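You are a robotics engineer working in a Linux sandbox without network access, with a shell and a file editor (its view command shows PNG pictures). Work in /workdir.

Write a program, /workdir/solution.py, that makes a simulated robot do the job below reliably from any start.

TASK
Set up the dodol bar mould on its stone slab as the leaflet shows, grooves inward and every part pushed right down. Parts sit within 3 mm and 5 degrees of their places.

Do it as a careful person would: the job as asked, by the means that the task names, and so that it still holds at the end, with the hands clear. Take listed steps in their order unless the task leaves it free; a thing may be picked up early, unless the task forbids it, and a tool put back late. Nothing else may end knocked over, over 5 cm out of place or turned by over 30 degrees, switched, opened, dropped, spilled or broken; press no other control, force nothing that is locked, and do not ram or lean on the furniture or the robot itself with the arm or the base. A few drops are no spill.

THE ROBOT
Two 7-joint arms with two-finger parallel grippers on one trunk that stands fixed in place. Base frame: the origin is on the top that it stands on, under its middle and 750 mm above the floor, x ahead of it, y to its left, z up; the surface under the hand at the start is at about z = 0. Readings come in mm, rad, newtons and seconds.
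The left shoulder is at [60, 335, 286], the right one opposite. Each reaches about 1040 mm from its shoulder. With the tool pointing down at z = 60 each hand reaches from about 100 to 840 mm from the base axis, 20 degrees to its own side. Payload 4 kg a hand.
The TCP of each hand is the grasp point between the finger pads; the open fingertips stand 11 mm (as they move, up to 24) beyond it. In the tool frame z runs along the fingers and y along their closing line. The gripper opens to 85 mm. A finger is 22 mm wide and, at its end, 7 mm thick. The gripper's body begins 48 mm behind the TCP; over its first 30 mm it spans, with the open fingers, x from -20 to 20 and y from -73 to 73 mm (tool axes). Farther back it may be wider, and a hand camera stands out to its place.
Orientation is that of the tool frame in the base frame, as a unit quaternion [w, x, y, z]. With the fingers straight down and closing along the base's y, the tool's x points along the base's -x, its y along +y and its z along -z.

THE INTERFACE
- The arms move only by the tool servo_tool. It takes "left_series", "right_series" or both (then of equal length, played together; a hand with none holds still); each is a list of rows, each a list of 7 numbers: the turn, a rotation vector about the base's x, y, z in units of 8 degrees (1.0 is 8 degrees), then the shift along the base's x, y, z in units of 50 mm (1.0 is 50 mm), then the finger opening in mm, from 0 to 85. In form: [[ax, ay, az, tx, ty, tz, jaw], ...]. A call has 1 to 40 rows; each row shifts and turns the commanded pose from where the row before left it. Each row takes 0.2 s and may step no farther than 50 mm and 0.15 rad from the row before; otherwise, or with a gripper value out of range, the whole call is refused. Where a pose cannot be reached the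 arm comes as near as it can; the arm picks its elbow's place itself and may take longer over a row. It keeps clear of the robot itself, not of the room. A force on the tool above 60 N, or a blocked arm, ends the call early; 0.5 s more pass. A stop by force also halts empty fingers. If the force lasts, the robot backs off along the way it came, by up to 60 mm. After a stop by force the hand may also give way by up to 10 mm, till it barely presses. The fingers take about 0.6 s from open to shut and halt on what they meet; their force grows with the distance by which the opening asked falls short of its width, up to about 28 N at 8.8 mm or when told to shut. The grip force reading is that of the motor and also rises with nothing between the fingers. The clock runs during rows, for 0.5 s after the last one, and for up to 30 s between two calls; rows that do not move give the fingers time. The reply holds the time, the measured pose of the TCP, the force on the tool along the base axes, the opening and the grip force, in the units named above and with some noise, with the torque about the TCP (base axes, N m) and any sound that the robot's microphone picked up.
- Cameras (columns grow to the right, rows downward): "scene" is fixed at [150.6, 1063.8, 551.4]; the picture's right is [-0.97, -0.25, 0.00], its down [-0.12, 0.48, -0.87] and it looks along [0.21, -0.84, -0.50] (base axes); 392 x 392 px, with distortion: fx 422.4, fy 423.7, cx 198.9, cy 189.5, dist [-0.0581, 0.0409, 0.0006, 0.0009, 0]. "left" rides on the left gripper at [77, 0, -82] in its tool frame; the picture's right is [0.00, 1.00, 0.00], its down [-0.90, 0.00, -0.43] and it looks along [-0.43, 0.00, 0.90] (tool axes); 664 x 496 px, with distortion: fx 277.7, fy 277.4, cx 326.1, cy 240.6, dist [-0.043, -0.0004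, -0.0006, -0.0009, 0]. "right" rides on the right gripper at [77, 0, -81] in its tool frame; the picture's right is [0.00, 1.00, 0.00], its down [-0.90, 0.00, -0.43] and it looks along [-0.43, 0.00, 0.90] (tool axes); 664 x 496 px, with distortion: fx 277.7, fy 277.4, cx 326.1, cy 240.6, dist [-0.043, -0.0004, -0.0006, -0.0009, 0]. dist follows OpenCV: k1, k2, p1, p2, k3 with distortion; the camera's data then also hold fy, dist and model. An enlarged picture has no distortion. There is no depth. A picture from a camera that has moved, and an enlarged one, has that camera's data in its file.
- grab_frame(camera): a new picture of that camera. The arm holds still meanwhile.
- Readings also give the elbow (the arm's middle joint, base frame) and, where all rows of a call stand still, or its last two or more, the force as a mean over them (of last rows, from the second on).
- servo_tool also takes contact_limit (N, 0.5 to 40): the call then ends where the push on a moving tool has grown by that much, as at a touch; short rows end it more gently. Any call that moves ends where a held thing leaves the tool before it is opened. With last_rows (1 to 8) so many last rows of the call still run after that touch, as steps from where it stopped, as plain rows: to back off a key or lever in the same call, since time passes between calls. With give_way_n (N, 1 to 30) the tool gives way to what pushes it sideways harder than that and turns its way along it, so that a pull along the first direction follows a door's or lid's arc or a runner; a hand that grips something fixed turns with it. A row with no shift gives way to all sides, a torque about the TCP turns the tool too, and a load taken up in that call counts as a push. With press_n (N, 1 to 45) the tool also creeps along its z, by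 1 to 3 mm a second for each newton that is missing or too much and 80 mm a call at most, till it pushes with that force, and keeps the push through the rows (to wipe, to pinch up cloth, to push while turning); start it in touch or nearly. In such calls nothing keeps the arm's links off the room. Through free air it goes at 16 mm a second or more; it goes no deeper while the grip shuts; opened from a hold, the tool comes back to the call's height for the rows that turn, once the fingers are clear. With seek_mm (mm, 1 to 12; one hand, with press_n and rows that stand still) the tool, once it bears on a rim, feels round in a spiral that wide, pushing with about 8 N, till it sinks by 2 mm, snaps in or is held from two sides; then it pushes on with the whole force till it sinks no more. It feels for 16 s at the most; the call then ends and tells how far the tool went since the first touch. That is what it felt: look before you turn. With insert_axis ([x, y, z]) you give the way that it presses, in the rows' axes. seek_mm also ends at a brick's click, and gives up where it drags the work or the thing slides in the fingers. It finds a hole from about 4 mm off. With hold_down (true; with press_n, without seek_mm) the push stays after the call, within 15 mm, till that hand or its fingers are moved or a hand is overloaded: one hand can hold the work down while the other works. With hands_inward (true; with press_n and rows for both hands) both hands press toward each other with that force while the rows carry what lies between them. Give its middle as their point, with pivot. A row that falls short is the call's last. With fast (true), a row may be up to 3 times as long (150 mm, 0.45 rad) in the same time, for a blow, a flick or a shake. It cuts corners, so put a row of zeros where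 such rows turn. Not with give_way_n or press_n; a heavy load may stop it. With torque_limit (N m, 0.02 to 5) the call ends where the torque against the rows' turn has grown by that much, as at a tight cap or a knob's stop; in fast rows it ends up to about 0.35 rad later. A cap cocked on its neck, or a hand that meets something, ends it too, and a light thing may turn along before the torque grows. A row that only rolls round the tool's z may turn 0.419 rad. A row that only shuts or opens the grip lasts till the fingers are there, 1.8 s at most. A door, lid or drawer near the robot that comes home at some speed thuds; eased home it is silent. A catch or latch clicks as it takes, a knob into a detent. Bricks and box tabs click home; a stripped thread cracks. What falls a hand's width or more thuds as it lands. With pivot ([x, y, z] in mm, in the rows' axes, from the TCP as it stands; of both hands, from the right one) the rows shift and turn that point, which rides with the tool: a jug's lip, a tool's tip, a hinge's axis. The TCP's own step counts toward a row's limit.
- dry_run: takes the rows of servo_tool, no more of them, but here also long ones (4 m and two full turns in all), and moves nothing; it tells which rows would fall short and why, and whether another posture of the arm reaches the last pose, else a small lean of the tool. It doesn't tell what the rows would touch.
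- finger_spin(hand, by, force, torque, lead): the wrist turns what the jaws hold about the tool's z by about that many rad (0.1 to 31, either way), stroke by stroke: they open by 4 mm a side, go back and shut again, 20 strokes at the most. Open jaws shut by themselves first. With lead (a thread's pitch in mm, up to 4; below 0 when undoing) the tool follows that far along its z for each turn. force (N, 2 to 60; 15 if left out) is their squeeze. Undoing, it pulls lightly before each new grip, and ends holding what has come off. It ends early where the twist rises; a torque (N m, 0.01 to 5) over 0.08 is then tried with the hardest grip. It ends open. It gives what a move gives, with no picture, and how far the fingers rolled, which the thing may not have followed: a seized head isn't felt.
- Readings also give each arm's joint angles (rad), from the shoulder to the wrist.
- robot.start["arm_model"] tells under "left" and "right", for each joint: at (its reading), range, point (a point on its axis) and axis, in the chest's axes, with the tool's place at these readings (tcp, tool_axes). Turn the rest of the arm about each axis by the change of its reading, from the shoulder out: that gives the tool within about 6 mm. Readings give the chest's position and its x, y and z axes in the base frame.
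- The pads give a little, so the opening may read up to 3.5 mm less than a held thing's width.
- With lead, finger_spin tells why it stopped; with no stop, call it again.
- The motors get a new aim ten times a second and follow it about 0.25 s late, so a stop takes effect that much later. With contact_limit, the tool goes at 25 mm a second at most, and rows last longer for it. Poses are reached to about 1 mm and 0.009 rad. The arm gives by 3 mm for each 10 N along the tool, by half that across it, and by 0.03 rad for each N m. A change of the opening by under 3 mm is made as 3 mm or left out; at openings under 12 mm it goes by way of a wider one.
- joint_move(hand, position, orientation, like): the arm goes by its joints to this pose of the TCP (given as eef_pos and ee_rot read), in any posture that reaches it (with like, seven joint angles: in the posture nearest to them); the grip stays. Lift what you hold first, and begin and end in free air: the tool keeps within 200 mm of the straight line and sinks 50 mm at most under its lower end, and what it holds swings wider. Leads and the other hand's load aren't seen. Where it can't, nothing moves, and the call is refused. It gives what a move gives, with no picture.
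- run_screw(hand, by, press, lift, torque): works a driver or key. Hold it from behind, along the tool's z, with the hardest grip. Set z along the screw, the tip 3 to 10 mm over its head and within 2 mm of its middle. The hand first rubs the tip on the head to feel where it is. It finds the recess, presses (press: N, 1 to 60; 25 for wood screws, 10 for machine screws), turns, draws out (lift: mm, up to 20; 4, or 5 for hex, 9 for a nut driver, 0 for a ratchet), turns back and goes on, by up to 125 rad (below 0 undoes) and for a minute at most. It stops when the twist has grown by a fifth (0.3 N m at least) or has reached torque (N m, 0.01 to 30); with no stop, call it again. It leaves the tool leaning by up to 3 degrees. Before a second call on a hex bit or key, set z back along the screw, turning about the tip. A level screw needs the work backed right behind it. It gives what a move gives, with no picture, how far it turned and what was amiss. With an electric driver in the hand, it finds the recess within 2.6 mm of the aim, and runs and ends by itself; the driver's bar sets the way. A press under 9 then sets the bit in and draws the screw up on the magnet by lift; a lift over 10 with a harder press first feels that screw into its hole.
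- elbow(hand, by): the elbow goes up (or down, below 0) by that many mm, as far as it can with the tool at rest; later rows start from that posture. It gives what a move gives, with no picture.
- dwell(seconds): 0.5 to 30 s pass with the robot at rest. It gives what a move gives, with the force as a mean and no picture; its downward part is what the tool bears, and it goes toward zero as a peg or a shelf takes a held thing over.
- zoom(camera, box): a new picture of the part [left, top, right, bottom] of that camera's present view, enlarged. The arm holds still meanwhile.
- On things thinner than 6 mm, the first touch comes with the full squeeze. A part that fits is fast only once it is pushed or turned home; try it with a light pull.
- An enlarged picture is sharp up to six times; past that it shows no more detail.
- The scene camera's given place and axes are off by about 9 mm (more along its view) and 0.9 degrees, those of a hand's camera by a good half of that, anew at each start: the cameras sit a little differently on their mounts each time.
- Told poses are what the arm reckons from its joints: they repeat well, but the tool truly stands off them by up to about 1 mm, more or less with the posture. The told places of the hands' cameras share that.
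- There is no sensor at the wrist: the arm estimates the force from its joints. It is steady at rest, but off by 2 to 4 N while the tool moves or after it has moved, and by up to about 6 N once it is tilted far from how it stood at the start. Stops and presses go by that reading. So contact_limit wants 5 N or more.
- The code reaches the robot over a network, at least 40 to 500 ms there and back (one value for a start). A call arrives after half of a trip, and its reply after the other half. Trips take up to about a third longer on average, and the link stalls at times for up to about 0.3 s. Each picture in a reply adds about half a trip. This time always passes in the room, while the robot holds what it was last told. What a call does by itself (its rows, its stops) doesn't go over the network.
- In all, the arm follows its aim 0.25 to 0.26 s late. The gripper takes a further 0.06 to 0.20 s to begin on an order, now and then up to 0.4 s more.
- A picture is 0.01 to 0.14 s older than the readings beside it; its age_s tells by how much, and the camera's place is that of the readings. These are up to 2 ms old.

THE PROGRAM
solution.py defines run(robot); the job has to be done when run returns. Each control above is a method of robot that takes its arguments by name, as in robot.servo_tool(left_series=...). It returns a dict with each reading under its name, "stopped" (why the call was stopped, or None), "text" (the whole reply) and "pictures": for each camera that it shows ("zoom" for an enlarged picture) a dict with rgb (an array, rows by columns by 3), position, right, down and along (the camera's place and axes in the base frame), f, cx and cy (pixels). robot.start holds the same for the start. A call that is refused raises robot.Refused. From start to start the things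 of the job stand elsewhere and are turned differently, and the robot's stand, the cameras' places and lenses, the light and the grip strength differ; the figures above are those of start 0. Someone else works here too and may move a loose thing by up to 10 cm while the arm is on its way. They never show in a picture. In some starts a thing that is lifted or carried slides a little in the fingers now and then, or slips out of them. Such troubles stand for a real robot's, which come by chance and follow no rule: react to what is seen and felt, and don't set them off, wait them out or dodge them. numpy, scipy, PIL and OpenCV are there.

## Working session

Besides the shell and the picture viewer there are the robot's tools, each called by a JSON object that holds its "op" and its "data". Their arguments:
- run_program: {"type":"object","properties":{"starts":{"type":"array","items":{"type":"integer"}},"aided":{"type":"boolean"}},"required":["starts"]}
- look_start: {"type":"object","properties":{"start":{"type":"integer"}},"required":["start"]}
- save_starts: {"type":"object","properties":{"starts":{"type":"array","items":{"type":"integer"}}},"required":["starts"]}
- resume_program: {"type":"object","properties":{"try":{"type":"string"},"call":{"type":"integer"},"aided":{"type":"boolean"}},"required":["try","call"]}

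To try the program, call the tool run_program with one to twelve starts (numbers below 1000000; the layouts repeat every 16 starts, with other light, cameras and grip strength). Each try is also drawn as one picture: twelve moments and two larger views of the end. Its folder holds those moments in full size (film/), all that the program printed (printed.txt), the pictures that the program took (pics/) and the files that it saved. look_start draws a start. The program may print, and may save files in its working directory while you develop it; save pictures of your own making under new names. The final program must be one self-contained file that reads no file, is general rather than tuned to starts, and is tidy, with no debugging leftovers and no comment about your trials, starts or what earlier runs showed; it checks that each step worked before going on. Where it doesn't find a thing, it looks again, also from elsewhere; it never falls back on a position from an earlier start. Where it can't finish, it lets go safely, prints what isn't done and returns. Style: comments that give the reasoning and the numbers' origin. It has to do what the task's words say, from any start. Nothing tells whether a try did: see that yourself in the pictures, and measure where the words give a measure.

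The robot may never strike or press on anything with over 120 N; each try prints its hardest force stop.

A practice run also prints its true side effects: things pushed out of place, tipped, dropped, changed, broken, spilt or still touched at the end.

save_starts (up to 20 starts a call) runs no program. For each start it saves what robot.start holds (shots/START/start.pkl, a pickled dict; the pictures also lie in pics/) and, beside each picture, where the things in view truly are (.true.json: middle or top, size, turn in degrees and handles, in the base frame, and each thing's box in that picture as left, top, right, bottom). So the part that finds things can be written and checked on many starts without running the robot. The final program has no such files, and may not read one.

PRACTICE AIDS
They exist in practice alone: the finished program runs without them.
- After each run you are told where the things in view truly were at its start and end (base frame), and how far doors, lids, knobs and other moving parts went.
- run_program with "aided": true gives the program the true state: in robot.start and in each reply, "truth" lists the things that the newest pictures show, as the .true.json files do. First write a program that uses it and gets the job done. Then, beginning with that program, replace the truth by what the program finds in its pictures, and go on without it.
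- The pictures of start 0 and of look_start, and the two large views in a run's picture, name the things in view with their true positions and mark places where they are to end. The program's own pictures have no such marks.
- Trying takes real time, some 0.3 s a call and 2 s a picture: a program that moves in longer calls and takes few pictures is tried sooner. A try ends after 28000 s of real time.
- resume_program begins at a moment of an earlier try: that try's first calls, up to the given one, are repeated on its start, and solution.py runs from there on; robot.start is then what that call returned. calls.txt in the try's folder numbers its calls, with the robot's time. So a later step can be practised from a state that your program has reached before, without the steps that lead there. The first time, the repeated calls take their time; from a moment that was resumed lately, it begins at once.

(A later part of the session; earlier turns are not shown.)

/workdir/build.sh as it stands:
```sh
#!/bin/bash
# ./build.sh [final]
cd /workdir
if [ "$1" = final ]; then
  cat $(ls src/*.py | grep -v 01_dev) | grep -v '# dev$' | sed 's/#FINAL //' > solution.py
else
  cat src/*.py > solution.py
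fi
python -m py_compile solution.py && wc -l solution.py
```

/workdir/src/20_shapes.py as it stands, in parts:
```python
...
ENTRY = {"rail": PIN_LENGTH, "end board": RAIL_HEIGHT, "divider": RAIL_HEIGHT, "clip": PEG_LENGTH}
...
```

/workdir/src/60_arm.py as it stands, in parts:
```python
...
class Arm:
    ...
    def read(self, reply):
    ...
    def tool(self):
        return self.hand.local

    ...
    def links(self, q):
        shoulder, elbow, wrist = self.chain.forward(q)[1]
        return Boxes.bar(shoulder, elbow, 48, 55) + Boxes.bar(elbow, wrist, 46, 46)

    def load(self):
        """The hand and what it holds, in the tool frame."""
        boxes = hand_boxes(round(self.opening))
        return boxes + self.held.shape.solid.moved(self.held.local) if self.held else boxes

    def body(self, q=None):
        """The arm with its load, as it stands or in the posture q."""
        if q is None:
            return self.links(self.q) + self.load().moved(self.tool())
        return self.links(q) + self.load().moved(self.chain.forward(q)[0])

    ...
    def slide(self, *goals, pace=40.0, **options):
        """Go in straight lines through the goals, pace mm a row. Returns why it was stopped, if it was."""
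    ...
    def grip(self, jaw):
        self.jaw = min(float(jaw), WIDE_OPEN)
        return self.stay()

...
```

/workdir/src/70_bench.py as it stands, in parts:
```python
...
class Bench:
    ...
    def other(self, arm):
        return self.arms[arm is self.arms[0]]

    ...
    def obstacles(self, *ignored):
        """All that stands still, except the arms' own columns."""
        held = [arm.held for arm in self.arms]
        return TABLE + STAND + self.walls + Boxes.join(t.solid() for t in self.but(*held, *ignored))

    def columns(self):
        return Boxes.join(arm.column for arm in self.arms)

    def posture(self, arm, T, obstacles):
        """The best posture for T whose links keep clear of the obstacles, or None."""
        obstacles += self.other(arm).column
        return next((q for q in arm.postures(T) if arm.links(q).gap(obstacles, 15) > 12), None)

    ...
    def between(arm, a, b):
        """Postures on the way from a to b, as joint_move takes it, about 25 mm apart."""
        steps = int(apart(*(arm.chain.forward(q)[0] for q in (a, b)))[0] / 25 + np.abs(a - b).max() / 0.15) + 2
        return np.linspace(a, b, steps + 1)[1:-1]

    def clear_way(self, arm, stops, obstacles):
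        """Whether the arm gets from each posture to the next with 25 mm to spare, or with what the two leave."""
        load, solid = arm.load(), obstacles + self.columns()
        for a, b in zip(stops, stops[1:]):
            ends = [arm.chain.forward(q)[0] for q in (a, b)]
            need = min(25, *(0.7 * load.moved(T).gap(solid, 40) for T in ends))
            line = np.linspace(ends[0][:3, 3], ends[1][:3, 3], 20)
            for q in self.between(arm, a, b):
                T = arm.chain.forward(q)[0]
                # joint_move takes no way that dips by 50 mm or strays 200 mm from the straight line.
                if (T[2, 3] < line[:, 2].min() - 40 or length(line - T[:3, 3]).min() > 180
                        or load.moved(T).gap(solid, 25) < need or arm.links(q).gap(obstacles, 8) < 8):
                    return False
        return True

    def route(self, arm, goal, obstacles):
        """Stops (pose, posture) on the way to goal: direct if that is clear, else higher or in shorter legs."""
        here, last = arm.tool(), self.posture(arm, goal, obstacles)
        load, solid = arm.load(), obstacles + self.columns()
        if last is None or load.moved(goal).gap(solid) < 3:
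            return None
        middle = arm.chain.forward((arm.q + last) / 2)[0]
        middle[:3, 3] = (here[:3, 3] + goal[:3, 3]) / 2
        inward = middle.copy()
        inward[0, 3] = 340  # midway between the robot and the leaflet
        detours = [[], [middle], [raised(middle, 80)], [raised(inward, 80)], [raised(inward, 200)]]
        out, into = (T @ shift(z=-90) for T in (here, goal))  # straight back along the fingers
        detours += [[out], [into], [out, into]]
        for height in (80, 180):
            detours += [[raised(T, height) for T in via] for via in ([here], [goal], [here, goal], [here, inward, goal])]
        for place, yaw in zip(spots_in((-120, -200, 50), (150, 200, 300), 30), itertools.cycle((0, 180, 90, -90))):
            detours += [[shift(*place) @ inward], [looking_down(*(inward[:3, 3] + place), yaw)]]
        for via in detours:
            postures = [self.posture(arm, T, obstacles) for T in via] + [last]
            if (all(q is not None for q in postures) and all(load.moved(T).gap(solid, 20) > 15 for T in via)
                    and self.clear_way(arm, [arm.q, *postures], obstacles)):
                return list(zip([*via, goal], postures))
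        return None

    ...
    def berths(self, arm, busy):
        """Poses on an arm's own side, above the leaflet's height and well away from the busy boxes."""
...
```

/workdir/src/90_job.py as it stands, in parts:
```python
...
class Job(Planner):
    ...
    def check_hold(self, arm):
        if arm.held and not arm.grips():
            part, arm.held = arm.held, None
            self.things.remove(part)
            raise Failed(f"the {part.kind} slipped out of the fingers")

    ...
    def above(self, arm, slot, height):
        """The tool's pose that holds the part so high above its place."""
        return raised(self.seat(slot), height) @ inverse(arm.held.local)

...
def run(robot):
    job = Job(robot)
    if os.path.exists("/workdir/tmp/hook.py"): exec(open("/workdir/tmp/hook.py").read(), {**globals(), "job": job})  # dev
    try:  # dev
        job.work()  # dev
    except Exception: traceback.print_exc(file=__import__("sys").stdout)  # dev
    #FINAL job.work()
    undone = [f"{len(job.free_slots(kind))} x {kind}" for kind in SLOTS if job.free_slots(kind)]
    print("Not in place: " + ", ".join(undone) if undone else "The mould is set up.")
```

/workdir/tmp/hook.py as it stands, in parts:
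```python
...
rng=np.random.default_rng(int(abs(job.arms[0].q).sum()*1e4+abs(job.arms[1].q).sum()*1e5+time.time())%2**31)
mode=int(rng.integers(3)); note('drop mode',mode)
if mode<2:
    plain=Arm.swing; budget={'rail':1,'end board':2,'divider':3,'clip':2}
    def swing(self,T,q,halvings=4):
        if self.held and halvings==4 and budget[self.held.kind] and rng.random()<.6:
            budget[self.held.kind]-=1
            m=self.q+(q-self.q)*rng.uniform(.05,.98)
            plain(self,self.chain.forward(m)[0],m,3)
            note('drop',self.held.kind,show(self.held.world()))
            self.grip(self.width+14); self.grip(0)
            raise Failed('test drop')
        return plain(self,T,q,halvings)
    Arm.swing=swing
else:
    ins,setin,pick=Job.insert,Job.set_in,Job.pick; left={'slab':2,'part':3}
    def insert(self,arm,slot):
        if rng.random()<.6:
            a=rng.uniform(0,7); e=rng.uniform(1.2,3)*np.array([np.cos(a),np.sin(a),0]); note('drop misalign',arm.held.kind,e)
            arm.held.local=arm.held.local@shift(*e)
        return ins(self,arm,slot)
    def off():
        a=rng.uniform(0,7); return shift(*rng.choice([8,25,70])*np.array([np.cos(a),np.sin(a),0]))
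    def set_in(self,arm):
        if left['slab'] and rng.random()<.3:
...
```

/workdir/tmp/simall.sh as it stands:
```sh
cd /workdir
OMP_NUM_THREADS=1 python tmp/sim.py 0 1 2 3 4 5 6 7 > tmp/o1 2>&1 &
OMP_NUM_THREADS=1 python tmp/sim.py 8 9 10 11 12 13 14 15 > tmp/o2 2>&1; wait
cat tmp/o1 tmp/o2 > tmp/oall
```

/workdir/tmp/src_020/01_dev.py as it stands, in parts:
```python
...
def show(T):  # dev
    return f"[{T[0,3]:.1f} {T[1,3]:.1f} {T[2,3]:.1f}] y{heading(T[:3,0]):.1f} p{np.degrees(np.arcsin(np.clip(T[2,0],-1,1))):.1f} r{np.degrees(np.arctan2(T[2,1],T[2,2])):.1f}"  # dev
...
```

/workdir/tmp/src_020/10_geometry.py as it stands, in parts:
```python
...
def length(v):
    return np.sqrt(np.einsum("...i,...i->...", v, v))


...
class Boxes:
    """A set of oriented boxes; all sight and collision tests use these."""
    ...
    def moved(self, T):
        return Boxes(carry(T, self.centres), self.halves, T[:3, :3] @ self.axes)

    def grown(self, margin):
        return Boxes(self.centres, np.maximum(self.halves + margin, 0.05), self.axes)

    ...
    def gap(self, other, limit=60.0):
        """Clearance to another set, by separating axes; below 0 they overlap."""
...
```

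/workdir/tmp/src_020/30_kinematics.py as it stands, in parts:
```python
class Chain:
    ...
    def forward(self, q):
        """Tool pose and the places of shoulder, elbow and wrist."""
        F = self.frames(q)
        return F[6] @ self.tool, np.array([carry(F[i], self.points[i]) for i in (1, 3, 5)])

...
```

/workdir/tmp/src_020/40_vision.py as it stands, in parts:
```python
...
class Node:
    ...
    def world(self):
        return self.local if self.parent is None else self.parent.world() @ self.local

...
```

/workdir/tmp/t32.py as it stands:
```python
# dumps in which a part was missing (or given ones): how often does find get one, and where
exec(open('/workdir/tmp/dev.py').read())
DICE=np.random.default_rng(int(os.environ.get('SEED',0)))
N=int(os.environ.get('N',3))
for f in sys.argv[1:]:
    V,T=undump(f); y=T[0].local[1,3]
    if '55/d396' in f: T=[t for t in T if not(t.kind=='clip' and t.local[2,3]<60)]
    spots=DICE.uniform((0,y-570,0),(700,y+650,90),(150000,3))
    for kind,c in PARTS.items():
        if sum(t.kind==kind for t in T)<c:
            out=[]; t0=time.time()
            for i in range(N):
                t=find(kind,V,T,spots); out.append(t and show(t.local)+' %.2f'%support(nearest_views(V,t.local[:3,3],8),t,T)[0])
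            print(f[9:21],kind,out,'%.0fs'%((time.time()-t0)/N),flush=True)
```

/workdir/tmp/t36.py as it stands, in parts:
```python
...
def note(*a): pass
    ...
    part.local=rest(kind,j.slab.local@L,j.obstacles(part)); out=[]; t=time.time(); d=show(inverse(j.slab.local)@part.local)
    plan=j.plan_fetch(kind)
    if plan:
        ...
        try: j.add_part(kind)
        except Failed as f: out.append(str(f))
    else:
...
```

```bash
cd /workdir; export OMP_NUM_THREADS=1; sed -e 's/^    plan=j.plan_fetch(kind)/    if (s,rep)!=(2,2): continue\n    note=_note; plan=j.plan_fetch(kind)/' -e 's/except Failed as f: out.append(str(f))/except Failed as f: traceback.print_exc(); [print(a.name,show(a.tool()),a.q,a.held and a.held.kind) for a in j.arms]/' tmp/t36.py > tmp/t37.py; SEED=1 python tmp/t37.py divider 0 1 2 2>&1 | cut -c1-200 | tail -30; cat log.txt 2>/dev/null | tail
```

```text
[   10 p0] pick divider [345.0 -89.3 79.6] y103.6 p5.9 r-72.3 right cost -19.47 grasp [11.1 -10.8 3.4] y0.0 p-0.0 r-107.7 67
[   10 p0]    ground 3.74 [0. 0. 0.] [342.52 -78.92  84.37]
[   10 p0] handover [366.5 -15.1 180.9] y-12.8 p-9.6 r-144.6 [-30.2 0.0 25.9] y180.0 p-15.0 r180.0
[   10 p0] set divider left [291.3 -46.6 52.3] y103.4 p-0.2 r0.0 tool [298.3 -75.8 78.3] y-76.6 p-14.8 r180.0
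[   19 p0]    post [227.5    0.   294.67]
[   19 p0]    miss [-0.16  0.01 46.   -0.16  0.01 46.  ] aim-told [0. 0. 0.] fit [0. 0. 0.]
Traceback (most recent call last):
  File "/workdir/tmp/t37.py", line 28, in <module>
    try: j.add_part(kind)
         ~~~~~~~~~~^^^^^^
  File "/workdir/src/90_job.py", line 296, in add_part
    self.set_in(arm)
    ~~~~~~~~~~~^^^^^
  File "/workdir/src/90_job.py", line 183, in set_in
    self.withdraw(self.other(arm))
    ~~~~~~~~~~~~~^^^^^^^^^^^^^^^^^
  File "/workdir/src/70_bench.py", line 145, in withdraw
    self.withdraw(self.other(arm), may_wait=False)
    ~~~~~~~~~~~~~^^^^^^^^^^^^^^^^^^^^^^^^^^^^^^^^^
  File "/workdir/src/70_bench.py", line 144, in withdraw
    raise Failed(f"the {arm.name} arm can't withdraw")
Failed: the left arm can't withdraw
left [302.5 -93.2 146.0] y-76.6 p-14.8 r180.0 [1.09 0.75 0.   1.31 0.06 1.33 0.22] None
right [414.7 -46.6 305.4] y0.0 p-25.0 r180.0 [ 0.15  0.78 -0.9   1.04  0.24  1.82 -0.93] None
2 [42.3 -54.2 53.2] y90.1 p6.1 r-72.3 PICK 0.5 w51 19s
```

```bash
cd /workdir; export OMP_NUM_THREADS=1; cat >> tmp/t37.py <<'E'
L,Rr=j.arms
for a in j.arms:
    o=j.other(a); ob=j.obstacles()+o.body().grown(8)
    print(a.name,'links',a.links(a.q).gap(ob),'load',a.load().moved(a.tool()).gap(ob+j.columns()),'load-other',a.load().moved(a.tool()).gap(o.body().grown(8)))
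    for T in itertools.islice(j.berths(a,Boxes()),4):
        q=j.posture(a,T,ob); print('  ',show(T),q, q is not None and [(round(a.links(p).gap(ob)),round(a.load().moved(a.chain.forward(p)[0]).gap(ob))) for p in j.between(a,a.q,q)[::2]])
E
SEED=1 python tmp/t37.py divider 0 1 2 2>&1 | cut -c1-300 | tail -10
```

```text
left links 36.55962638792125 load 4.5851160032382765 load-other 4.5851160032382765
   [380.0 283.4 340.0] y-0.0 p-0.0 r180.0 [ 0.14  0.03  0.    1.72  0.    1.39 -0.14] [(22, -3), (-7, -37), (3, -72), (-3, -76), (15, -87), (41, -64), (60, -27), (60, 16), (60, 58), (60, 60), (60, 60), (60, 60)]
   [480.0 283.4 340.0] y-0.0 p-0.0 r180.0 [ 0.11  0.27  0.    1.44  0.    1.44 -0.11] [(22, -4), (-9, -38), (-12, -74), (-25, -98), (-22, -86), (-5, -85), (10, -51), (26, -19), (51, 23), (60, 60), (60, 60), (60, 60), (60, 60)]
   [280.0 283.4 340.0] y-0.0 p-0.0 r180.0 [ 0.2  -0.21  0.    1.93  0.    1.42 -0.2 ] [(24, -2), (3, -31), (21, -63), (23, -72), (51, -67), (60, -49), (60, -6), (60, 34), (60, 60), (60, 60), (60, 60), (60, 60)]
   [160.0 283.4 340.0] y-0.0 p-0.0 r180.0 [ 0.43 -0.51  0.    2.09  0.    1.56 -0.43] [(26, 5), (20, -13), (42, -34), (60, -60), (60, -43), (60, -23), (60, 13), (60, 49), (60, 60), (60, 60), (60, 60), (60, 60), (60, 60), (60, 60)]
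right links 0.5529910804523439 load 16.25624384891926 load-other 16.25624384891926
   [380.0 -376.6 340.0] y-0.0 p-0.0 r180.0 [-0.15  0.03 -0.    1.72 -0.    1.39  0.15] [(5, 15), (12, 12), (25, 7), (45, 1), (60, -7), (60, -13), (60, -7), (60, -2), (60, 22), (60, 45), (60, 57)]
   [480.0 -376.6 340.0] y-0.0 p-0.0 r180.0 [-0.11  0.27 -0.    1.44 -0.    1.44  0.11] [(4, 19), (10, 23), (15, 26), (24, 28), (38, 28), (51, 32), (60, 34), (60, 43), (60, 54), (60, 60), (60, 60)]
   [280.0 -376.6 340.0] y-0.0 p-0.0 r180.0 [-0.22 -0.21 -0.    1.93 -0.    1.42  0.22] [(6, 12), (14, 2), (38, -9), (60, -22), (60, -38), (60, -37), (60, -30), (60, -5), (60, 12), (60, 32), (60, 51)]
   [160.0 -376.6 340.0] y-0.0 p-0.0 r180.0 [-0.45 -0.51 -0.    2.09 -0.    1.56  0.45] [(7, 10), (17, -3), (46, -18), (60, -37), (60, -57), (60, -43), (60, -26), (60, -6), (60, 10), (60, 26), (60, 43), (60, 55), (60, 60)]
```

```bash
cd /workdir; export OMP_NUM_THREADS=1; python - <<'E'
p='/workdir/src/70_bench.py'; s=open(p).read()
a=s.index('    def clear_way(self'); b=s.index('    def route(self')
s=s[:a]+'''    def clear_way(self, arm, stops, obstacles):
        """Whether the arm gets from each posture to the next with room to spare: 25 mm at the hand, 8 mm at the links."""
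        load, solid = arm.load(), obstacles + self.columns()

        def gaps(q):
            return np.array([load.moved(arm.chain.forward(q)[0]).gap(solid, 40), arm.links(q).gap(obstacles, 15)])

        for a, b in zip(stops, stops[1:]):
            at_ends = np.minimum(gaps(a), gaps(b))  # a leg that begins or ends in a tight place may stay nearly as tight
            need = np.minimum((25, 8), np.minimum(0.7 * at_ends, at_ends - 1))
            line = np.linspace(*(arm.chain.forward(q)[0][:3, 3] for q in (a, b)), 20)
            for q in self.between(arm, a, b):
                place = arm.chain.forward(q)[0][:3, 3]
                # joint_move takes no way that dips by 50 mm or strays 200 mm from the straight line.
                if place[2] < line[:, 2].min() - 40 or length(line - place).min() > 180 or (gaps(q) < need).any():
                    return False
        return True

'''+s[b:]
open(p,'w').write(s)
E
head -n -7 tmp/t37.py > tmp/t38.py; SEED=1 python tmp/t38.py divider 0 1 2 2>&1 | cut -c1-200 | tail -3; time bash tmp/simall.sh; grep -c "set " tmp/oall; grep "FAILED\|Error\|swings" tmp/oall | tr '\n' ' '
```

```text
[    9 p0] set divider left [291.3 -46.6 52.3] y103.4 p-0.2 r0.0 tool [298.3 -75.8 78.3] y-76.6 p-14.8 r180.0
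[   16 p0]    post [227.5    0.   294.67]
[   16 p0]    miss [-0.16  0.01 46.   -0.16  0.01 46.  ] aim-told [0. 0. 0.] fit [0. 0. 0.]
144
54 swings 46 swings 46 swings 50 swings 43 swings 44 swings 47 swings 44 swings 45 swings 52 swings 50 swings 48 swings 49 swings 50 swings 50 swings 44 swings 
real	1m44.786s
user	3m16.520s
sys	0m0.130s
```

```bash
cd /workdir; python - <<'E'
p='/workdir/tmp/hook.py'; s=open(p).read()
s=s.replace("mode=int(rng.integers(3))","mode=int(rng.integers(4))").replace("if mode<2:","if mode<3:")
s=s.replace("rng.random()<.6:\n            budget","rng.random()<.4:\n            budget").replace("rng.uniform(.05,.98)","rng.uniform(.05,1)**.4")
s=s.replace("    Arm.swing=swing\n","""    Arm.swing=swing
    lu=Job.line_up
    def line_up(self,arm,slot):
        if budget[arm.held.kind] and rng.random()<.3:
            budget[arm.held.kind]-=1
            arm.slide(self.above(arm,slot,ENTRY[arm.held.kind]+rng.uniform(5,35)))
            note('drop low',arm.held.kind,show(arm.held.world()))
            arm.grip(arm.width+14); arm.grip(0); self.check_hold(arm)
        return lu(self,arm,slot)
    Job.line_up=line_up
""")
open(p,'w').write(s)
E
./build.sh
```

```text
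2115 solution.py
```

{"op": "run_program", "data": {"starts": [63,64,65,66,67,68,69,70,71,72]}}

```text
start 63: the program ran to its end; ended at 1825 s after 715 calls; force stops 0; side effects: none; picture: runs/021_start63/film.png
truly, at the start (base frame, mm): stone mould slab middle [336.0, 94.0, 26.0], turned -97.0 degrees; grooved side rail middle [190.0, 518.0, 28.0], turned -126.0 degrees; grooved side rail middle [317.0, 397.0, 29.0], turned -94.0 degrees; end board middle [405.0, -212.0, 29.0], turned -90.0 degrees; end board middle [395.0, -303.0, 29.0], turned 14.0 degrees; mould divider middle [235.0, -212.0, 34.0], turned -90.0 degrees; mould divider middle [290.0, -212.0, 34.0], turned -90.0 degrees; mould divider middle [345.0, -212.0, 34.0], turned -90.0 degrees; tie clip middle [406.0, 487.0, 22.0], turned 83.0 degrees; tie clip middle [364.0, 442.0, 25.0], turned 88.0 degrees; bar mould parts board middle [345.0, -212.0, 10.0], turned -90.0 degrees; bar mould parts board middle [347.0, 395.0, 11.0], turned -94.0 degrees; bar mould leaflet middle [627.0, 113.0, 133.0], turned -91.0 degrees
truly, at the end (base frame, mm): 
Mishap: the rail slipped out of the fingers.
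Mishap: test drop.
Mishap: the rail slipped out of the fingers.
Mishap: test drop.
Mishap: no grasp fitted the end board where it lay.
Mishap: the divider slipped out of the fingers.
Mishap: test drop.
Mishap: test drop.
Mishap: the clip slipped out of the fingers.
The mould is set up.

start 64: the program ran to its end; ended at 1702 s after 695 calls; force stops 0; side effects: none; picture: runs/021_start64/film.png
truly, at the start (base frame, mm): stone mould slab middle [402.0, 192.0, 26.0], turned -94.0 degrees; grooved side rail middle [162.0, 503.0, 27.0], turned 127.0 degrees; grooved side rail middle [529.0, 462.0, 17.0], turned 88.0 degrees; end board middle [404.0, -130.0, 29.0], turned -99.0 degrees; end board middle [532.0, -165.0, 6.0], turned 98.0 degrees; mould divider middle [236.0, -105.0, 34.0], turned -99.0 degrees; mould divider middle [290.0, -113.0, 34.0], turned -99.0 degrees; mould divider middle [345.0, -121.0, 34.0], turned -99.0 degrees; tie clip middle [294.0, 541.0, 25.0], turned 105.0 degrees; tie clip middle [383.0, 464.0, 27.0], turned -66.0 degrees; bar mould parts board middle [345.0, -121.0, 10.0], turned -99.0 degrees; bar mould parts board middle [345.0, 487.0, 11.0], turned -90.0 degrees; bar mould leaflet middle [637.0, 269.0, 133.0], turned -92.0 degrees
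truly, at the end (base frame, mm): 
Mishap: the end board isn't where it was.
Mishap: the end board isn't where it was.
Mishap: the slab isn't where it was.
Mishap: the right arm was stopped on its way: stopped (right hand): the held thing left the tool; the commanded pose is now the measured one.
Mishap: the right arm was stopped on its way: stopped (right hand): the held thing left the tool; the commanded pose is now the measured one.
Mishap: the right arm was stopped on its way: stopped (right hand): the held thing left the tool; the commanded pose is now the measured one.
Mishap: the slab isn't where it was.
The mould is set up.

start 65: the program ran to its end; ended at 1393 s after 604 calls; force stops 0; side effects: none; picture: runs/021_start65/film.png
truly, at the start (base frame, mm): stone mould slab middle [396.0, -56.0, 26.0], turned -92.0 degrees; grooved side rail middle [238.0, 316.0, 29.0], turned 80.0 degrees; grooved side rail middle [312.0, 216.0, 29.0], turned -101.0 degrees; end board middle [367.0, -437.0, 29.0], turned -5.0 degrees; end board middle [453.0, -300.0, 29.0], turned -4.0 degrees; mould divider middle [240.0, -364.0, 34.0], turned -89.0 degrees; mould divider middle [295.0, -363.0, 34.0], turned -89.0 degrees; mould divider middle [350.0, -362.0, 34.0], turned -89.0 degrees; tie clip middle [370.0, 235.0, 27.0], turned -91.0 degrees; tie clip middle [442.0, 263.0, 27.0], turned -117.0 degrees; bar mould parts board middle [315.0, 236.0, 11.0], turned -91.0 degrees; bar mould leaflet middle [625.0, 2.0, 133.0], turned -89.0 degrees; bar mould parts board middle [350.0, -362.0, 10.0], turned -89.0 degrees
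truly, at the end (base frame, mm): stone mould slab middle [396.0, -56.0, 26.0], turned -92.0 degrees; grooved side rail middle [341.0, -53.0, 48.0], turned 88.0 degrees; grooved side rail middle [451.0, -58.0, 48.0], turned -92.0 degrees; end board middle [393.0, -137.0, 48.0], turned -2.0 degrees; end board middle [400.0, 27.0, 48.0], turned -2.0 degrees; mould divider middle [396.0, -55.0, 53.0], turned -2.0 degrees; mould divider middle [397.0, -16.0, 53.0], turned -3.0 degrees; mould divider middle [394.0, -94.0, 53.0], turned 178.0 degrees; tie clip middle [401.0, 50.0, 74.0], turned 177.0 degrees; tie clip middle [392.0, -160.0, 74.0], turned 177.0 degrees; bar mould parts board middle [350.0, -362.0, 10.0], turned -89.0 degrees; bar mould parts board middle [315.0, 236.0, 11.0], turned -91.0 degrees; bar mould leaflet middle [625.0, 2.0, 133.0], turned -89.0 degrees
Mishap: the rail slipped out of the fingers.
Mishap: test drop.
Mishap: test drop.
Mishap: the divider slipped out of the fingers.
Mishap: test drop.
Mishap: the divider slipped out of the fingers.
Mishap: test drop.
The mould is set up.

start 66: the program ran to its end; ended at 1971 s after 772 calls; force stops 0; side effects: none; picture: runs/021_start66/film.png
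truly, at the start (base frame, mm): stone mould slab middle [292.0, -47.0, 26.0], turned 14.0 degrees; grooved side rail middle [238.0, 324.0, 29.0], turned -105.0 degrees; grooved side rail middle [291.0, 338.0, 29.0], turned -100.0 degrees; end board middle [425.0, -407.0, 29.0], turned 162.0 degrees; end board middle [466.0, -247.0, 29.0], turned 134.0 degrees; mould divider middle [235.0, -312.0, 34.0], turned -90.0 degrees; mould divider middle [290.0, -312.0, 34.0], turned -90.0 degrees; mould divider middle [345.0, -312.0, 34.0], turned -90.0 degrees; tie clip middle [392.0, 369.0, 27.0], turned -88.0 degrees; tie clip middle [389.0, 258.0, 25.0], turned -177.0 degrees; bar mould leaflet middle [625.0, 22.0, 133.0], turned -90.0 degrees; bar mould parts board middle [320.0, 332.0, 11.0], turned -100.0 degrees; bar mould parts board middle [345.0, -312.0, 10.0], turned -90.0 degrees
truly, at the end (base frame, mm): 
Mishap: the rail slipped out of the fingers.
Mishap: test drop.
Mishap: test drop.
Mishap: no grasp fitted the end board where it lay.
Mishap: the divider slipped out of the fingers.
Mishap: test drop.
Mishap: test drop.
Mishap: test drop.
Mishap: test drop.
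The mould is set up.

start 67: the program ran to its end; ended at 5395 s after 1573 calls; force stops 0; side effects: none; picture: runs/021_start67/film.png
truly, at the start (base frame, mm): stone mould slab middle [377.0, -219.0, 26.0], turned 5.0 degrees; grooved side rail middle [133.0, 131.0, 26.0], turned 118.0 degrees; grooved side rail middle [312.0, 114.0, 29.0], turned -99.0 degrees; end board middle [315.0, -448.0, 29.0], turned 174.0 degrees; end board middle [482.0, -556.0, 29.0], turned -90.0 degrees; mould divider middle [252.0, -555.0, 34.0], turned -90.0 degrees; mould divider middle [307.0, -555.0, 34.0], turned -90.0 degrees; mould divider middle [362.0, -556.0, 34.0], turned -90.0 degrees; tie clip middle [412.0, 169.0, 25.0], turned -1.0 degrees; tie clip middle [468.0, 11.0, 25.0], turned -110.0 degrees; bar mould parts board middle [342.0, 109.0, 11.0], turned -99.0 degrees; bar mould parts board middle [362.0, -556.0, 10.0], turned -90.0 degrees; bar mould leaflet middle [630.0, -213.0, 133.0], turned -90.0 degrees
truly, at the end (base frame, mm): stone mould slab middle [377.0, -219.0, 26.0], turned 5.0 degrees; grooved side rail middle [372.0, -165.0, 48.0], turned 5.0 degrees; grooved side rail middle [383.0, -275.0, 48.0], turned -175.0 degrees; end board middle [459.0, -212.0, 48.0], turned 95.0 degrees; end board middle [295.0, -227.0, 48.0], turned -85.0 degrees; mould divider middle [377.0, -220.0, 53.0], turned 96.0 degrees; mould divider middle [338.0, -224.0, 53.0], turned 96.0 degrees; mould divider middle [416.0, -216.0, 53.0], turned 95.0 degrees; tie clip middle [482.0, -210.0, 74.0], turned 96.0 degrees; tie clip middle [502.0, -3.0, 17.0], turned -103.0 degrees; bar mould parts board middle [362.0, -556.0, 10.0], turned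 -90.0 degrees; bar mould parts board middle [342.0, 109.0, 11.0], turned -99.0 degrees
Mishap: test drop.
Mishap: test drop.
Mishap: test drop.
Mishap: the divider slipped out of the fingers.
Mishap: no grasp fitted the divider where it lay.
Mishap: the fingers shut to 0.0 mm on the divider, not to 52 mm.
Mishap: the divider slipped out of the fingers.
Mishap: test drop.
Mishap: no loose clip is to be seen.
Mishap: no loose clip is to be seen.
Mishap: no loose clip is to be seen.
Mishap: no loose clip is to be seen.
Mishap: no loose clip is to be seen.
Mishap: no loose clip is to be seen.
Mishap: no loose clip is to be seen.
Mishap: no loose clip is to be seen.
Mishap: no loose clip is to be seen.
Mishap: no loose clip is to be seen.
Mishap: no loose clip is to be seen.
Mishap: no loose clip is to be seen.
Mishap: no loose clip is to be seen.
Mishap: no loose clip is to be seen.
Mishap: no loose clip is to be seen.
Mishap: no loose clip is to be seen.
Not in place: 1 x clip

start 68: the program ran to its end; ended at 505 s after 166 calls; force stops 0; side effects: mould side0 is still touched; picture: runs/021_start68/film.png
truly, at the start (base frame, mm): stone mould slab middle [381.0, 0.0, 26.0], turned -85.0 degrees; grooved side rail middle [202.0, 379.0, 29.0], turned 105.0 degrees; grooved side rail middle [328.0, 312.0, 29.0], turned -88.0 degrees; end board middle [305.0, -191.0, 29.0], turned 164.0 degrees; end board middle [510.0, -271.0, 21.0], turned -88.0 degrees; mould divider middle [235.0, -312.0, 34.0], turned -90.0 degrees; mould divider middle [290.0, -312.0, 34.0], turned -90.0 degrees; mould divider middle [345.0, -312.0, 34.0], turned -90.0 degrees; tie clip middle [385.0, 312.0, 27.0], turned -94.0 degrees; tie clip middle [481.0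, 294.0, 25.0], turned 18.0 degrees; bar mould leaflet middle [641.0, -40.0, 133.0], turned -90.0 degrees; bar mould parts board middle [330.0, 316.0, 11.0], turned -94.0 degrees; bar mould parts board middle [345.0, -312.0, 10.0], turned -90.0 degrees
truly, at the end (base frame, mm): stone mould slab middle [381.0, 0.0, 26.0], turned -85.0 degrees; grooved side rail middle [202.0, 379.0, 135.0], turned 105.0 degrees; grooved side rail middle [436.0, 3.0, 48.0], turned -85.0 degrees; end board middle [305.0, -191.0, 29.0], turned 164.0 degrees; end board middle [510.0, -271.0, 21.0], turned -88.0 degrees; mould divider middle [235.0, -312.0, 34.0], turned -90.0 degrees; mould divider middle [290.0, -312.0, 34.0], turned -90.0 degrees; mould divider middle [345.0, -312.0, 34.0], turned -90.0 degrees; tie clip middle [385.0, 312.0, 27.0], turned -94.0 degrees; tie clip middle [481.0, 294.0, 25.0], turned 18.0 degrees; bar mould parts board middle [330.0, 316.0, 11.0], turned -94.0 degrees; bar mould parts board middle [345.0, -312.0, 10.0], turned -90.0 degrees; narrow steel tray middle [160.0, 833.0, 11.0], turned -90.0 degrees
Mishap: the rail isn't where it was.
Mishap: the rail isn't where it was.
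Traceback (most recent call last):
  File "solution.py", line 2111, in run
    job.work()  # dev
    ~~~~~~~~^^
  File "solution.py", line 2084, in work
    self.add_part(self.next_kind())
    ~~~~~~~~~~~~~^^^^^^^^^^^^^^^^^^
  File "solution.py", line 2050, in add_part
    self.set_in(arm)
    ~~~~~~~~~~~^^^^^
  File "<string>", line 37, in set_in
  File "solution.py", line 1922, in set_in
    part.local, slot, entry = part.local @ setting.symmetry, setting.slot, ENTRY[part.kind]
                                           ^^^^^^^^^^^^^^^^
AttributeError: 'NoneType' object has no attribute 'symmetry'
Not in place: 1 x rail, 2 x end board, 3 x divider, 2 x clip

start 69: the program ran to its end; ended at 4621 s after 1430 calls; force stops 0; side effects: none; picture: runs/021_start69/film.png
truly, at the start (base frame, mm): stone mould slab middle [296.0, -59.0, 26.0], turned -98.0 degrees; grooved side rail middle [101.0, 235.0, 27.0], turned -171.0 degrees; grooved side rail middle [268.0, 259.0, 29.0], turned -93.0 degrees; end board middle [371.0, -369.0, 29.0], turned -90.0 degrees; end board middle [403.0, -312.0, 29.0], turned -93.0 degrees; mould divider middle [201.0, -369.0, 34.0], turned -90.0 degrees; mould divider middle [256.0, -369.0, 34.0], turned -90.0 degrees; mould divider middle [311.0, -369.0, 34.0], turned -90.0 degrees; tie clip middle [353.0, 254.0, 27.0], turned -93.0 degrees; tie clip middle [456.0, 332.0, 21.0], turned -3.0 degrees; bar mould leaflet middle [588.0, -48.0, 133.0], turned -88.0 degrees; bar mould parts board middle [311.0, -369.0, 10.0], turned -90.0 degrees; bar mould parts board middle [298.0, 257.0, 11.0], turned -93.0 degrees
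truly, at the end (base frame, mm): stone mould slab middle [296.0, -58.0, 26.0], turned -97.0 degrees; grooved side rail middle [241.0, -51.0, 48.0], turned 83.0 degrees; grooved side rail middle [350.0, -64.0, 48.0], turned -97.0 degrees; end board middle [286.0, -139.0, 48.0], turned 173.0 degrees; end board middle [307.0, 24.0, 48.0], turned 173.0 degrees; mould divider middle [296.0, -57.0, 53.0], turned -7.0 degrees; mould divider middle [291.0, -96.0, 53.0], turned -7.0 degrees; mould divider middle [301.0, -19.0, 53.0], turned 173.0 degrees; tie clip middle [283.0, -162.0, 74.0], turned 173.0 degrees; tie clip middle [374.0, 137.0, 16.0], turned -162.0 degrees; bar mould parts board middle [311.0, -369.0, 10.0], turned -90.0 degrees; bar mould parts board middle [298.0, 257.0, 11.0], turned -93.0 degrees
Mishap: test drop.
Mishap: test drop.
Mishap: test drop.
Mishap: test drop.
Mishap: test drop.
Mishap: the clip slipped out of the fingers.
Mishap: no loose clip is to be seen.
Mishap: no loose clip is to be seen.
Mishap: no loose clip is to be seen.
Mishap: no loose clip is to be seen.
Mishap: no loose clip is to be seen.
Mishap: no loose clip is to be seen.
Mishap: no loose clip is to be seen.
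Mishap: no loose clip is to be seen.
Mishap: no loose clip is to be seen.
Mishap: no loose clip is to be seen.
Mishap: no loose clip is to be seen.
Mishap: no loose clip is to be seen.
Mishap: no hand can get at the clip.
Mishap: no loose clip is to be seen.
Not in place: 1 x clip

start 70: the program ran to its end; ended at 4307 s after 1316 calls; force stops 0; side effects: none; picture: runs/021_start70/film.png
truly, at the start (base frame, mm): stone mould slab middle [358.0, -240.0, 26.0], turned -173.0 degrees; grooved side rail middle [143.0, 87.0, 26.0], turned -128.0 degrees; grooved side rail middle [329.0, 106.0, 29.0], turned 87.0 degrees; end board middle [384.0, -623.0, 29.0], turned 150.0 degrees; end board middle [468.0, -530.0, 29.0], turned -94.0 degrees; mould divider middle [238.0, -515.0, 34.0], turned -94.0 degrees; mould divider middle [293.0, -518.0, 34.0], turned -94.0 degrees; mould divider middle [348.0, -522.0, 34.0], turned -94.0 degrees; tie clip middle [390.0, 157.0, 27.0], turned -78.0 degrees; tie clip middle [493.0, 192.0, 21.0], turned 119.0 degrees; bar mould parts board middle [337.0, 146.0, 11.0], turned -78.0 degrees; bar mould parts board middle [348.0, -522.0, 10.0], turned -94.0 degrees; bar mould leaflet middle [634.0, -224.0, 133.0], turned -89.0 degrees
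truly, at the end (base frame, mm): stone mould slab middle [358.0, -240.0, 26.0], turned -173.0 degrees; grooved side rail middle [365.0, -295.0, 48.0], turned -173.0 degrees; grooved side rail middle [351.0, -185.0, 48.0], turned 7.0 degrees; end board middle [439.0, -230.0, 48.0], turned 97.0 degrees; end board middle [276.0, -250.0, 48.0], turned -83.0 degrees; mould divider middle [319.0, -244.0, 53.0], turned 97.0 degrees; mould divider middle [396.0, -235.0, 53.0], turned 97.0 degrees; mould divider middle [357.0, -240.0, 53.0], turned 97.0 degrees; tie clip middle [287.0, -41.0, 17.0], turned 35.0 degrees; tie clip middle [463.0, -228.0, 74.0], turned 97.0 degrees; bar mould parts board middle [348.0, -522.0, 10.0], turned -94.0 degrees; bar mould parts board middle [337.0, 146.0, 11.0], turned -78.0 degrees
Mishap: the rail slipped out of the fingers.
Mishap: the rail isn't where it was.
Mishap: the slab isn't where it was.
Mishap: something is in the way of the divider.
Mishap: the left arm was stopped on its way: stopped (left hand): the held thing left the tool; the commanded pose is now the measured one.
Mishap: the left arm was stopped on its way: stopped (left hand): the held thing left the tool; the commanded pose is now the measured one.
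Mishap: the right arm was stopped on its way: stopped (right hand): the held thing left the tool; the commanded pose is now the measured one.
Mishap: no loose clip is to be seen.
Mishap: no loose clip is to be seen.
Mishap: no loose clip is to be seen.
Mishap: no loose clip is to be seen.
Mishap: no loose clip is to be seen.
Mishap: no loose clip is to be seen.
Mishap: no loose clip is to be seen.
Mishap: no loose clip is to be seen.
Mishap: no loose clip is to be seen.
Mishap: no loose clip is to be seen.
Mishap: no loose clip is to be seen.
Mishap: no loose clip is to be seen.
Mishap: no loose clip is to be seen.
Not in place: 1 x clip

start 71: the program ran to its end; ended at 2756 s after 884 calls; force stops 0; side effects: none; picture: runs/021_start71/film.png
truly, at the start (base frame, mm): stone mould slab middle [378.0, -105.0, 26.0], turned -92.0 degrees; grooved side rail middle [155.0, 140.0, 27.0], turned -119.0 degrees; grooved side rail middle [300.0, 229.0, 29.0], turned -88.0 degrees; end board middle [415.0, -530.0, 29.0], turned -95.0 degrees; end board middle [454.0, -377.0, 29.0], turned -103.0 degrees; mould divider middle [236.0, -449.0, 34.0], turned -89.0 degrees; mould divider middle [291.0, -448.0, 34.0], turned -89.0 degrees; mould divider middle [346.0, -447.0, 34.0], turned -89.0 degrees; tie clip middle [444.0, 170.0, 21.0], turned 20.0 degrees; tie clip middle [476.0, 254.0, 25.0], turned 160.0 degrees; bar mould parts board middle [346.0, -447.0, 10.0], turned -89.0 degrees; bar mould leaflet middle [639.0, -154.0, 133.0], turned -91.0 degrees; bar mould parts board middle [330.0, 230.0, 11.0], turned -88.0 degrees
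truly, at the end (base frame, mm): stone mould slab middle [378.0, -105.0, 26.0], turned -92.0 degrees; grooved side rail middle [323.0, -103.0, 48.0], turned 88.0 degrees; grooved side rail middle [434.0, -107.0, 48.0], turned -92.0 degrees; end board middle [376.0, -187.0, 48.0], turned 178.0 degrees; end board middle [382.0, -23.0, 48.0], turned 178.0 degrees; mould divider middle [377.0, -144.0, 53.0], turned -2.0 degrees; mould divider middle [380.0, -66.0, 53.0], turned -2.0 degrees; mould divider middle [379.0, -105.0, 53.0], turned -2.0 degrees; tie clip middle [497.0, -139.0, 8.0], turned 69.0 degrees; tie clip middle [364.0, 12.0, 35.0], turned -28.0 degrees; bar mould parts board middle [346.0, -447.0, 10.0], turned -89.0 degrees; bar mould parts board middle [330.0, 230.0, 11.0], turned -88.0 degrees
Mishap: the rail slipped out of the fingers.
Mishap: the right arm was stopped on its way: stopped (right hand): the held thing left the tool; the commanded pose is now the measured one.
Mishap: the end board slipped out of the fingers.
Mishap: test drop.
Mishap: the divider slipped out of the fingers.
Mishap: test drop.
Mishap: test drop.
Mishap: no grasp fitted the clip where it lay.
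Mishap: no grasp fitted the clip where it lay.
Mishap: no grasp fitted the clip where it lay.
Mishap: no grasp fitted the clip where it lay.
Mishap: no grasp fitted the clip where it lay.
Mishap: no grasp fitted the clip where it lay.
Mishap: no grasp fitted the clip where it lay.
Mishap: the fingers shut to 0.0 mm on the clip, not to 12 mm.
Mishap: there is no free place for the clip.
Mishap: there is no free place for the clip.
Mishap: there is no free place for the clip.
Mishap: there is no free place for the clip.
Mishap: there is no free place for the clip.
Not in place: 2 x clip

start 72: the program ran to its end; ended at 2414 s after 811 calls; force stops 0; side effects: none; picture: runs/021_start72/film.png
truly, at the start (base frame, mm): stone mould slab middle [300.0, -66.0, 26.0], turned 9.0 degrees; grooved side rail middle [201.0, 243.0, 29.0], turned 80.0 degrees; grooved side rail middle [290.0, 270.0, 29.0], turned -92.0 degrees; end board middle [388.0, -336.0, 29.0], turned 74.0 degrees; end board middle [330.0, -279.0, 29.0], turned -112.0 degrees; mould divider middle [239.0, -399.0, 34.0], turned -93.0 degrees; mould divider middle [294.0, -401.0, 34.0], turned -93.0 degrees; mould divider middle [349.0, -404.0, 34.0], turned -93.0 degrees; tie clip middle [361.0, 282.0, 27.0], turned -98.0 degrees; tie clip middle [448.0, 268.0, 26.0], turned -19.0 degrees; bar mould leaflet middle [626.0, -12.0, 133.0], turned -88.0 degrees; bar mould parts board middle [349.0, -404.0, 10.0], turned -93.0 degrees; bar mould parts board middle [307.0, 290.0, 11.0], turned -98.0 degrees
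truly, at the end (base frame, mm): stone mould slab middle [300.0, -66.0, 26.0], turned 9.0 degrees; grooved side rail middle [292.0, -11.0, 48.0], turned 9.0 degrees; grooved side rail middle [310.0, -120.0, 48.0], turned -171.0 degrees; end board middle [219.0, -79.0, 48.0], turned -81.0 degrees; end board middle [382.0, -52.0, 48.0], turned 99.0 degrees; mould divider middle [239.0, -399.0, 34.0], turned -93.0 degrees; mould divider middle [339.0, -59.0, 53.0], turned 99.0 degrees; mould divider middle [281.0, -72.0, 29.0], turned 13.0 degrees; tie clip middle [361.0, 282.0, 27.0], turned -98.0 degrees; tie clip middle [448.0, 268.0, 26.0], turned -19.0 degrees; bar mould parts board middle [349.0, -404.0, 10.0], turned -93.0 degrees; bar mould parts board middle [307.0, 290.0, 11.0], turned -98.0 degrees; bar mould leaflet middle [626.0, -12.0, 133.0], turned -88.0 degrees
Mishap: test drop.
Mishap: no grasp fitted the divider where it lay.
Mishap: no grasp fitted the divider where it lay.
Mishap: no grasp fitted the divider where it lay.
Mishap: the right arm can't withdraw.
Mishap: no grasp fitted the divider where it lay.
Mishap: no grasp fitted the divider where it lay.
Mishap: no grasp fitted the divider where it lay.
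Mishap: no grasp fitted the divider where it lay.
Mishap: no grasp fitted the divider where it lay.
Mishap: no grasp fitted the divider where it lay.
Mishap: no grasp fitted the divider where it lay.
Mishap: no grasp fitted the divider where it lay.
Mishap: no grasp fitted the divider where it lay.
Mishap: no grasp fitted the divider where it lay.
Mishap: no grasp fitted the divider where it lay.
Not in place: 2 x divider, 2 x clip
```

```bash
cd /workdir; export OMP_NUM_THREADS=1; for s in 67 69 70; do ls runs/021_start$s/d*_stock.pkl | tail -2; done; f=$(ls runs/021_start70/d*_stock.pkl | tail -1); g=$(ls runs/021_start69/d*_stock.pkl | tail -1); (DEBUG=1 N=1 python tmp/t32.py $f > tmp/o1 & DEBUG=1 N=1 python tmp/t32.py $g > tmp/o2; wait); cut -c1-150 tmp/o1 tmp/o2
```

```text
runs/021_start67/d632_stock.pkl
runs/021_start67/d660_stock.pkl
runs/021_start69/d574_stock.pkl
runs/021_start69/d602_stock.pkl
runs/021_start70/d522_stock.pkl
runs/021_start70/d548_stock.pkl
   guess clip [413.5 -232.2 72.1] y-96.4 p2.3 r168.0 [4549.] -> 0.48 [408.2 -232.3 70.2] y-81.7 p-2.5 r-173.3 [1995.]
   guess clip [334.7 -263.0 35.7] y-80.4 p0.5 r88.1 [2938.] -> 0.34 [341.2 -262.5 31.2] y-81.4 p-0.4 r-86.0 [-12376.]
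   guess clip [362.0 -204.3 77.4] y6.2 p-2.8 r78.0 [2410.] -> 0.4 [363.8 -201.5 65.6] y6.7 p-0.2 r179.3 [851.]
   guess clip [288.7 -227.6 49.4] y94.2 p-9.5 r-155.7 [3426.] -> 0.34 [272.5 -225.8 46.8] y90.5 p-0.6 r97.5 [-679.]
   guess clip [411.4 -186.3 71.9] y6.9 p-5.3 r48.7 [2634.] -> 0.28 [416.0 -191.5 85.9] y6.4 p2.0 r-177.5 [-1489.]
   guess clip [415.7 -232.0 72.2] y-82.7 p1.0 r161.0 [4410.] -> 0.4 [404.8 -234.0 68.2] y-84.2 p-6.2 r-76.4 [527.]
   guess clip [288.8 -227.5 52.3] y-83.1 p9.3 r10.1 [2894.] -> 0.33 [270.5 -239.9 55.2] y-87.0 p12.1 r103.1 [-7230.]
   guess clip [367.4 -238.9 72.0] y-92.5 p2.4 r-173.0 [3192.] -> 0.32 [360.9 -239.2 67.5] y-87.8 p-4.0 r-87.6 [-1095.]
   guess clip [291.4 -274.5 47.3] y95.4 p13.6 r-167.8 [2564.] -> 0.34 [288.2 -273.9 47.9] y93.4 p14.8 r-171.2 [-1917.]
   guess clip [400.8 -186.9 78.0] y6.4 p0.2 r65.4 [2317.] -> 0.37 [401.9 -190.5 80.2] y6.8 p1.6 r87.9 [2555.]
   guess clip [417.4 -231.9 75.8] y-103.3 p1.0 r151.9 [4312.] -> 0.34 [412.7 -235.7 69.2] y-104.2 p3.8 r93.9 [443.]
   guess clip [289.9 -256.8 53.5] y-84.4 p26.6 r172.1 [3913.] -> 0.33 [281.5 -248.6 66.0] y-82.3 p-5.2 r93.1 [-643.]
   guess clip [365.2 -233.6 62.6] y54.3 p11.4 r165.3 [2794.] -> 0.32 [378.4 -233.2 52.6] y62.2 p8.0 r-86.3 [0.]
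   guess clip [392.8 -281.9 78.2] y-175.8 p-2.5 r69.5 [2181.] -> 0.39 [392.9 -281.7 81.2] y-175.0 p-2.2 r85.8 [1099.]
   guess clip [402.3 -186.6 77.3] y7.8 p0.2 r85.3 [2144.] -> 0.34 [408.0 -180.9 68.8] y8.9 p-4.9 r-101.5 [-42.]
   guess clip [415.3 -234.1 71.2] y-97.8 p-0.8 r161.5 [4542.] -> 0.35 [403.7 -231.6 65.8] y-99.4 p17.7 r-93.0 [0.]
start70/d548 clip [None] 30s
   guess clip [288.3 -174.1 36.6] y174.9 p0.7 r69.7 [2595.] -> 0.33 [291.4 -177.4 35.1] y-172.2 p13.2 r-113.1 [-7998.]
   guess clip [253.5 -59.9 78.9] y-84.7 p-1.9 r-6.6 [2906.] -> 0.36 [245.7 -64.9 86.1] y-84.9 p-0.3 r-91.9 [-2356.]
   guess clip [367.5 -57.8 36.3] y-97.6 p-2.5 r10.6 [2822.] -> 0.47 [365.6 -58.0 43.9] y-97.8 p1.7 r177.5 [-2619.]
   guess clip [360.0 -114.8 37.9] y82.7 p-2.1 r-9.9 [2758.] -> 0.49 [357.6 -118.8 44.7] y83.3 p1.7 r-177.4 [-1749.]
   guess clip [374.4 -7.7 33.2] y-94.0 p1.2 r125.2 [2029.] -> 0.33 [378.8 -5.4 40.6] y-99.7 p10.6 r-61.1 [-8865.]
   guess clip [255.3 -59.4 81.8] y-105.9 p-13.3 r175.0 [3496.] -> 0.35 [251.4 -51.0 97.7] y-102.6 p-4.0 r-174.4 [-3845.]
   guess clip [289.4 -167.6 38.9] y-175.5 p4.5 r108.0 [2794.] -> 0.37 [289.2 -175.1 52.9] y-171.9 p-4.8 r91.8 [664.]
   guess clip [367.1 -58.4 37.5] y-97.2 p-3.0 r8.2 [2830.] -> 0.49 [365.5 -58.4 44.0] y-97.7 p1.4 r177.7 [-2598.]
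   guess clip [373.2 -12.4 37.6] y82.7 p-3.6 r-12.3 [2619.] -> 0.49 [371.7 -11.4 43.2] y82.3 p-1.0 r-177.5 [-1268.]
   guess clip [361.3 -108.9 39.0] y-97.5 p0.6 r7.0 [2534.] -> 0.37 [358.0 -114.3 47.6] y-97.4 p3.1 r178.0 [-1965.]
   guess clip [275.9 -167.6 36.2] y-173.3 p1.0 r88.8 [2815.] -> 0.33 [278.1 -159.2 40.8] y-174.4 p2.0 r-2.7 [-240.]
   guess clip [257.8 -42.9 47.0] y82.3 p3.1 r-166.9 [2826.] -> 0.23 [256.0 -41.4 37.0] y67.5 p-2.1 r177.4 [-1915.]
   guess clip [366.5 -64.2 38.5] y-96.9 p-3.0 r13.3 [2819.] -> 0.49 [364.6 -64.6 44.2] y-97.7 p1.3 r177.6 [-2586.]
   guess clip [359.9 -116.6 36.7] y-97.8 p-2.5 r15.3 [2789.] -> 0.49 [357.6 -118.3 44.7] y-96.9 p-1.0 r178.1 [-2671.]
   guess clip [373.1 -15.7 36.3] y83.3 p-2.6 r-8.0 [2691.] -> 0.48 [371.4 -14.9 42.9] y82.1 p-2.1 r-179.7 [-1485.]
   guess clip [287.6 -168.8 35.5] y2.1 p-0.2 r-91.0 [2985.] -> 0.37 [296.0 -160.1 44.6] y2.9 p3.2 r1.8 [800.]
start69/d602 clip [None] 37s
```

```bash
cd /workdir; export OMP_NUM_THREADS=1; python tmp/t33.py runs/021_start70/d548_stock.pkl clip "(287,-41,17,35,0,90)"; cp tmp/m.jpg tmp/a.jpg;  python tmp/t33.py runs/021_start69/d602_stock.pkl clip "(374,137,16,-162,0,90)"; python -c "
import cv2,numpy as np
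a,b=cv2.imread('tmp/a.jpg'),cv2.imread('tmp/m.jpg'); cv2.imwrite('tmp/m.jpg',np.vstack([a[450:],b[450:]]))"
```

```text
0.5770954441101778 [285.9 -39.1 18.1] y34.5 p0.1 r88.8 colour score [-399.45]
seeds 446 near 0
[413.5 -232.2 72.1] y-96.4 p2.3 r168.0 [4549.]
[291.2 -247.2 71.1] y97.0 p0.1 r-176.2 [4138.]
[348.1 -227.3 65.6] y5.2 p9.5 r177.3 [2564.]
[384.7 -280.5 74.8] y-175.0 p-2.9 r51.5 [2148.]
[401.4 -186.7 78.6] y7.4 p-0.3 r54.7 [2448.]
[473.6 -211.0 39.8] y-76.6 p-1.9 r127.3 [1091.]
[336.3 -273.3 35.4] y-97.2 p0.1 r74.4 [1512.]
[465.7 -256.4 37.8] y99.5 p1.8 r71.7 [499.]
0.9200620819489623 [373.8 138.1 15.8] y-161.8 p0.9 r93.8 colour score [-431.07]
seeds 257 near 9
[288.3 -174.1 36.6] y174.9 p0.7 r69.7 [2595.]
[254.1 -59.3 80.7] y83.9 p-7.8 r166.5 [2809.]
[366.8 -61.5 39.3] y-97.4 p-3.9 r13.4 [2822.]
[373.7 -8.5 32.5] y-92.3 p-0.1 r121.7 [2048.]
[360.7 -114.1 38.9] y82.8 p1.1 r-16.5 [2750.]
[248.6 -105.2 73.7] y88.9 p0.6 r-179.7 [2881.]
[264.8 -2.8 45.4] y81.7 p0.2 r-164.0 [1484.]
[348.7 -162.6 62.7] y-51.7 p-69.2 r-130.3 [256.]
```

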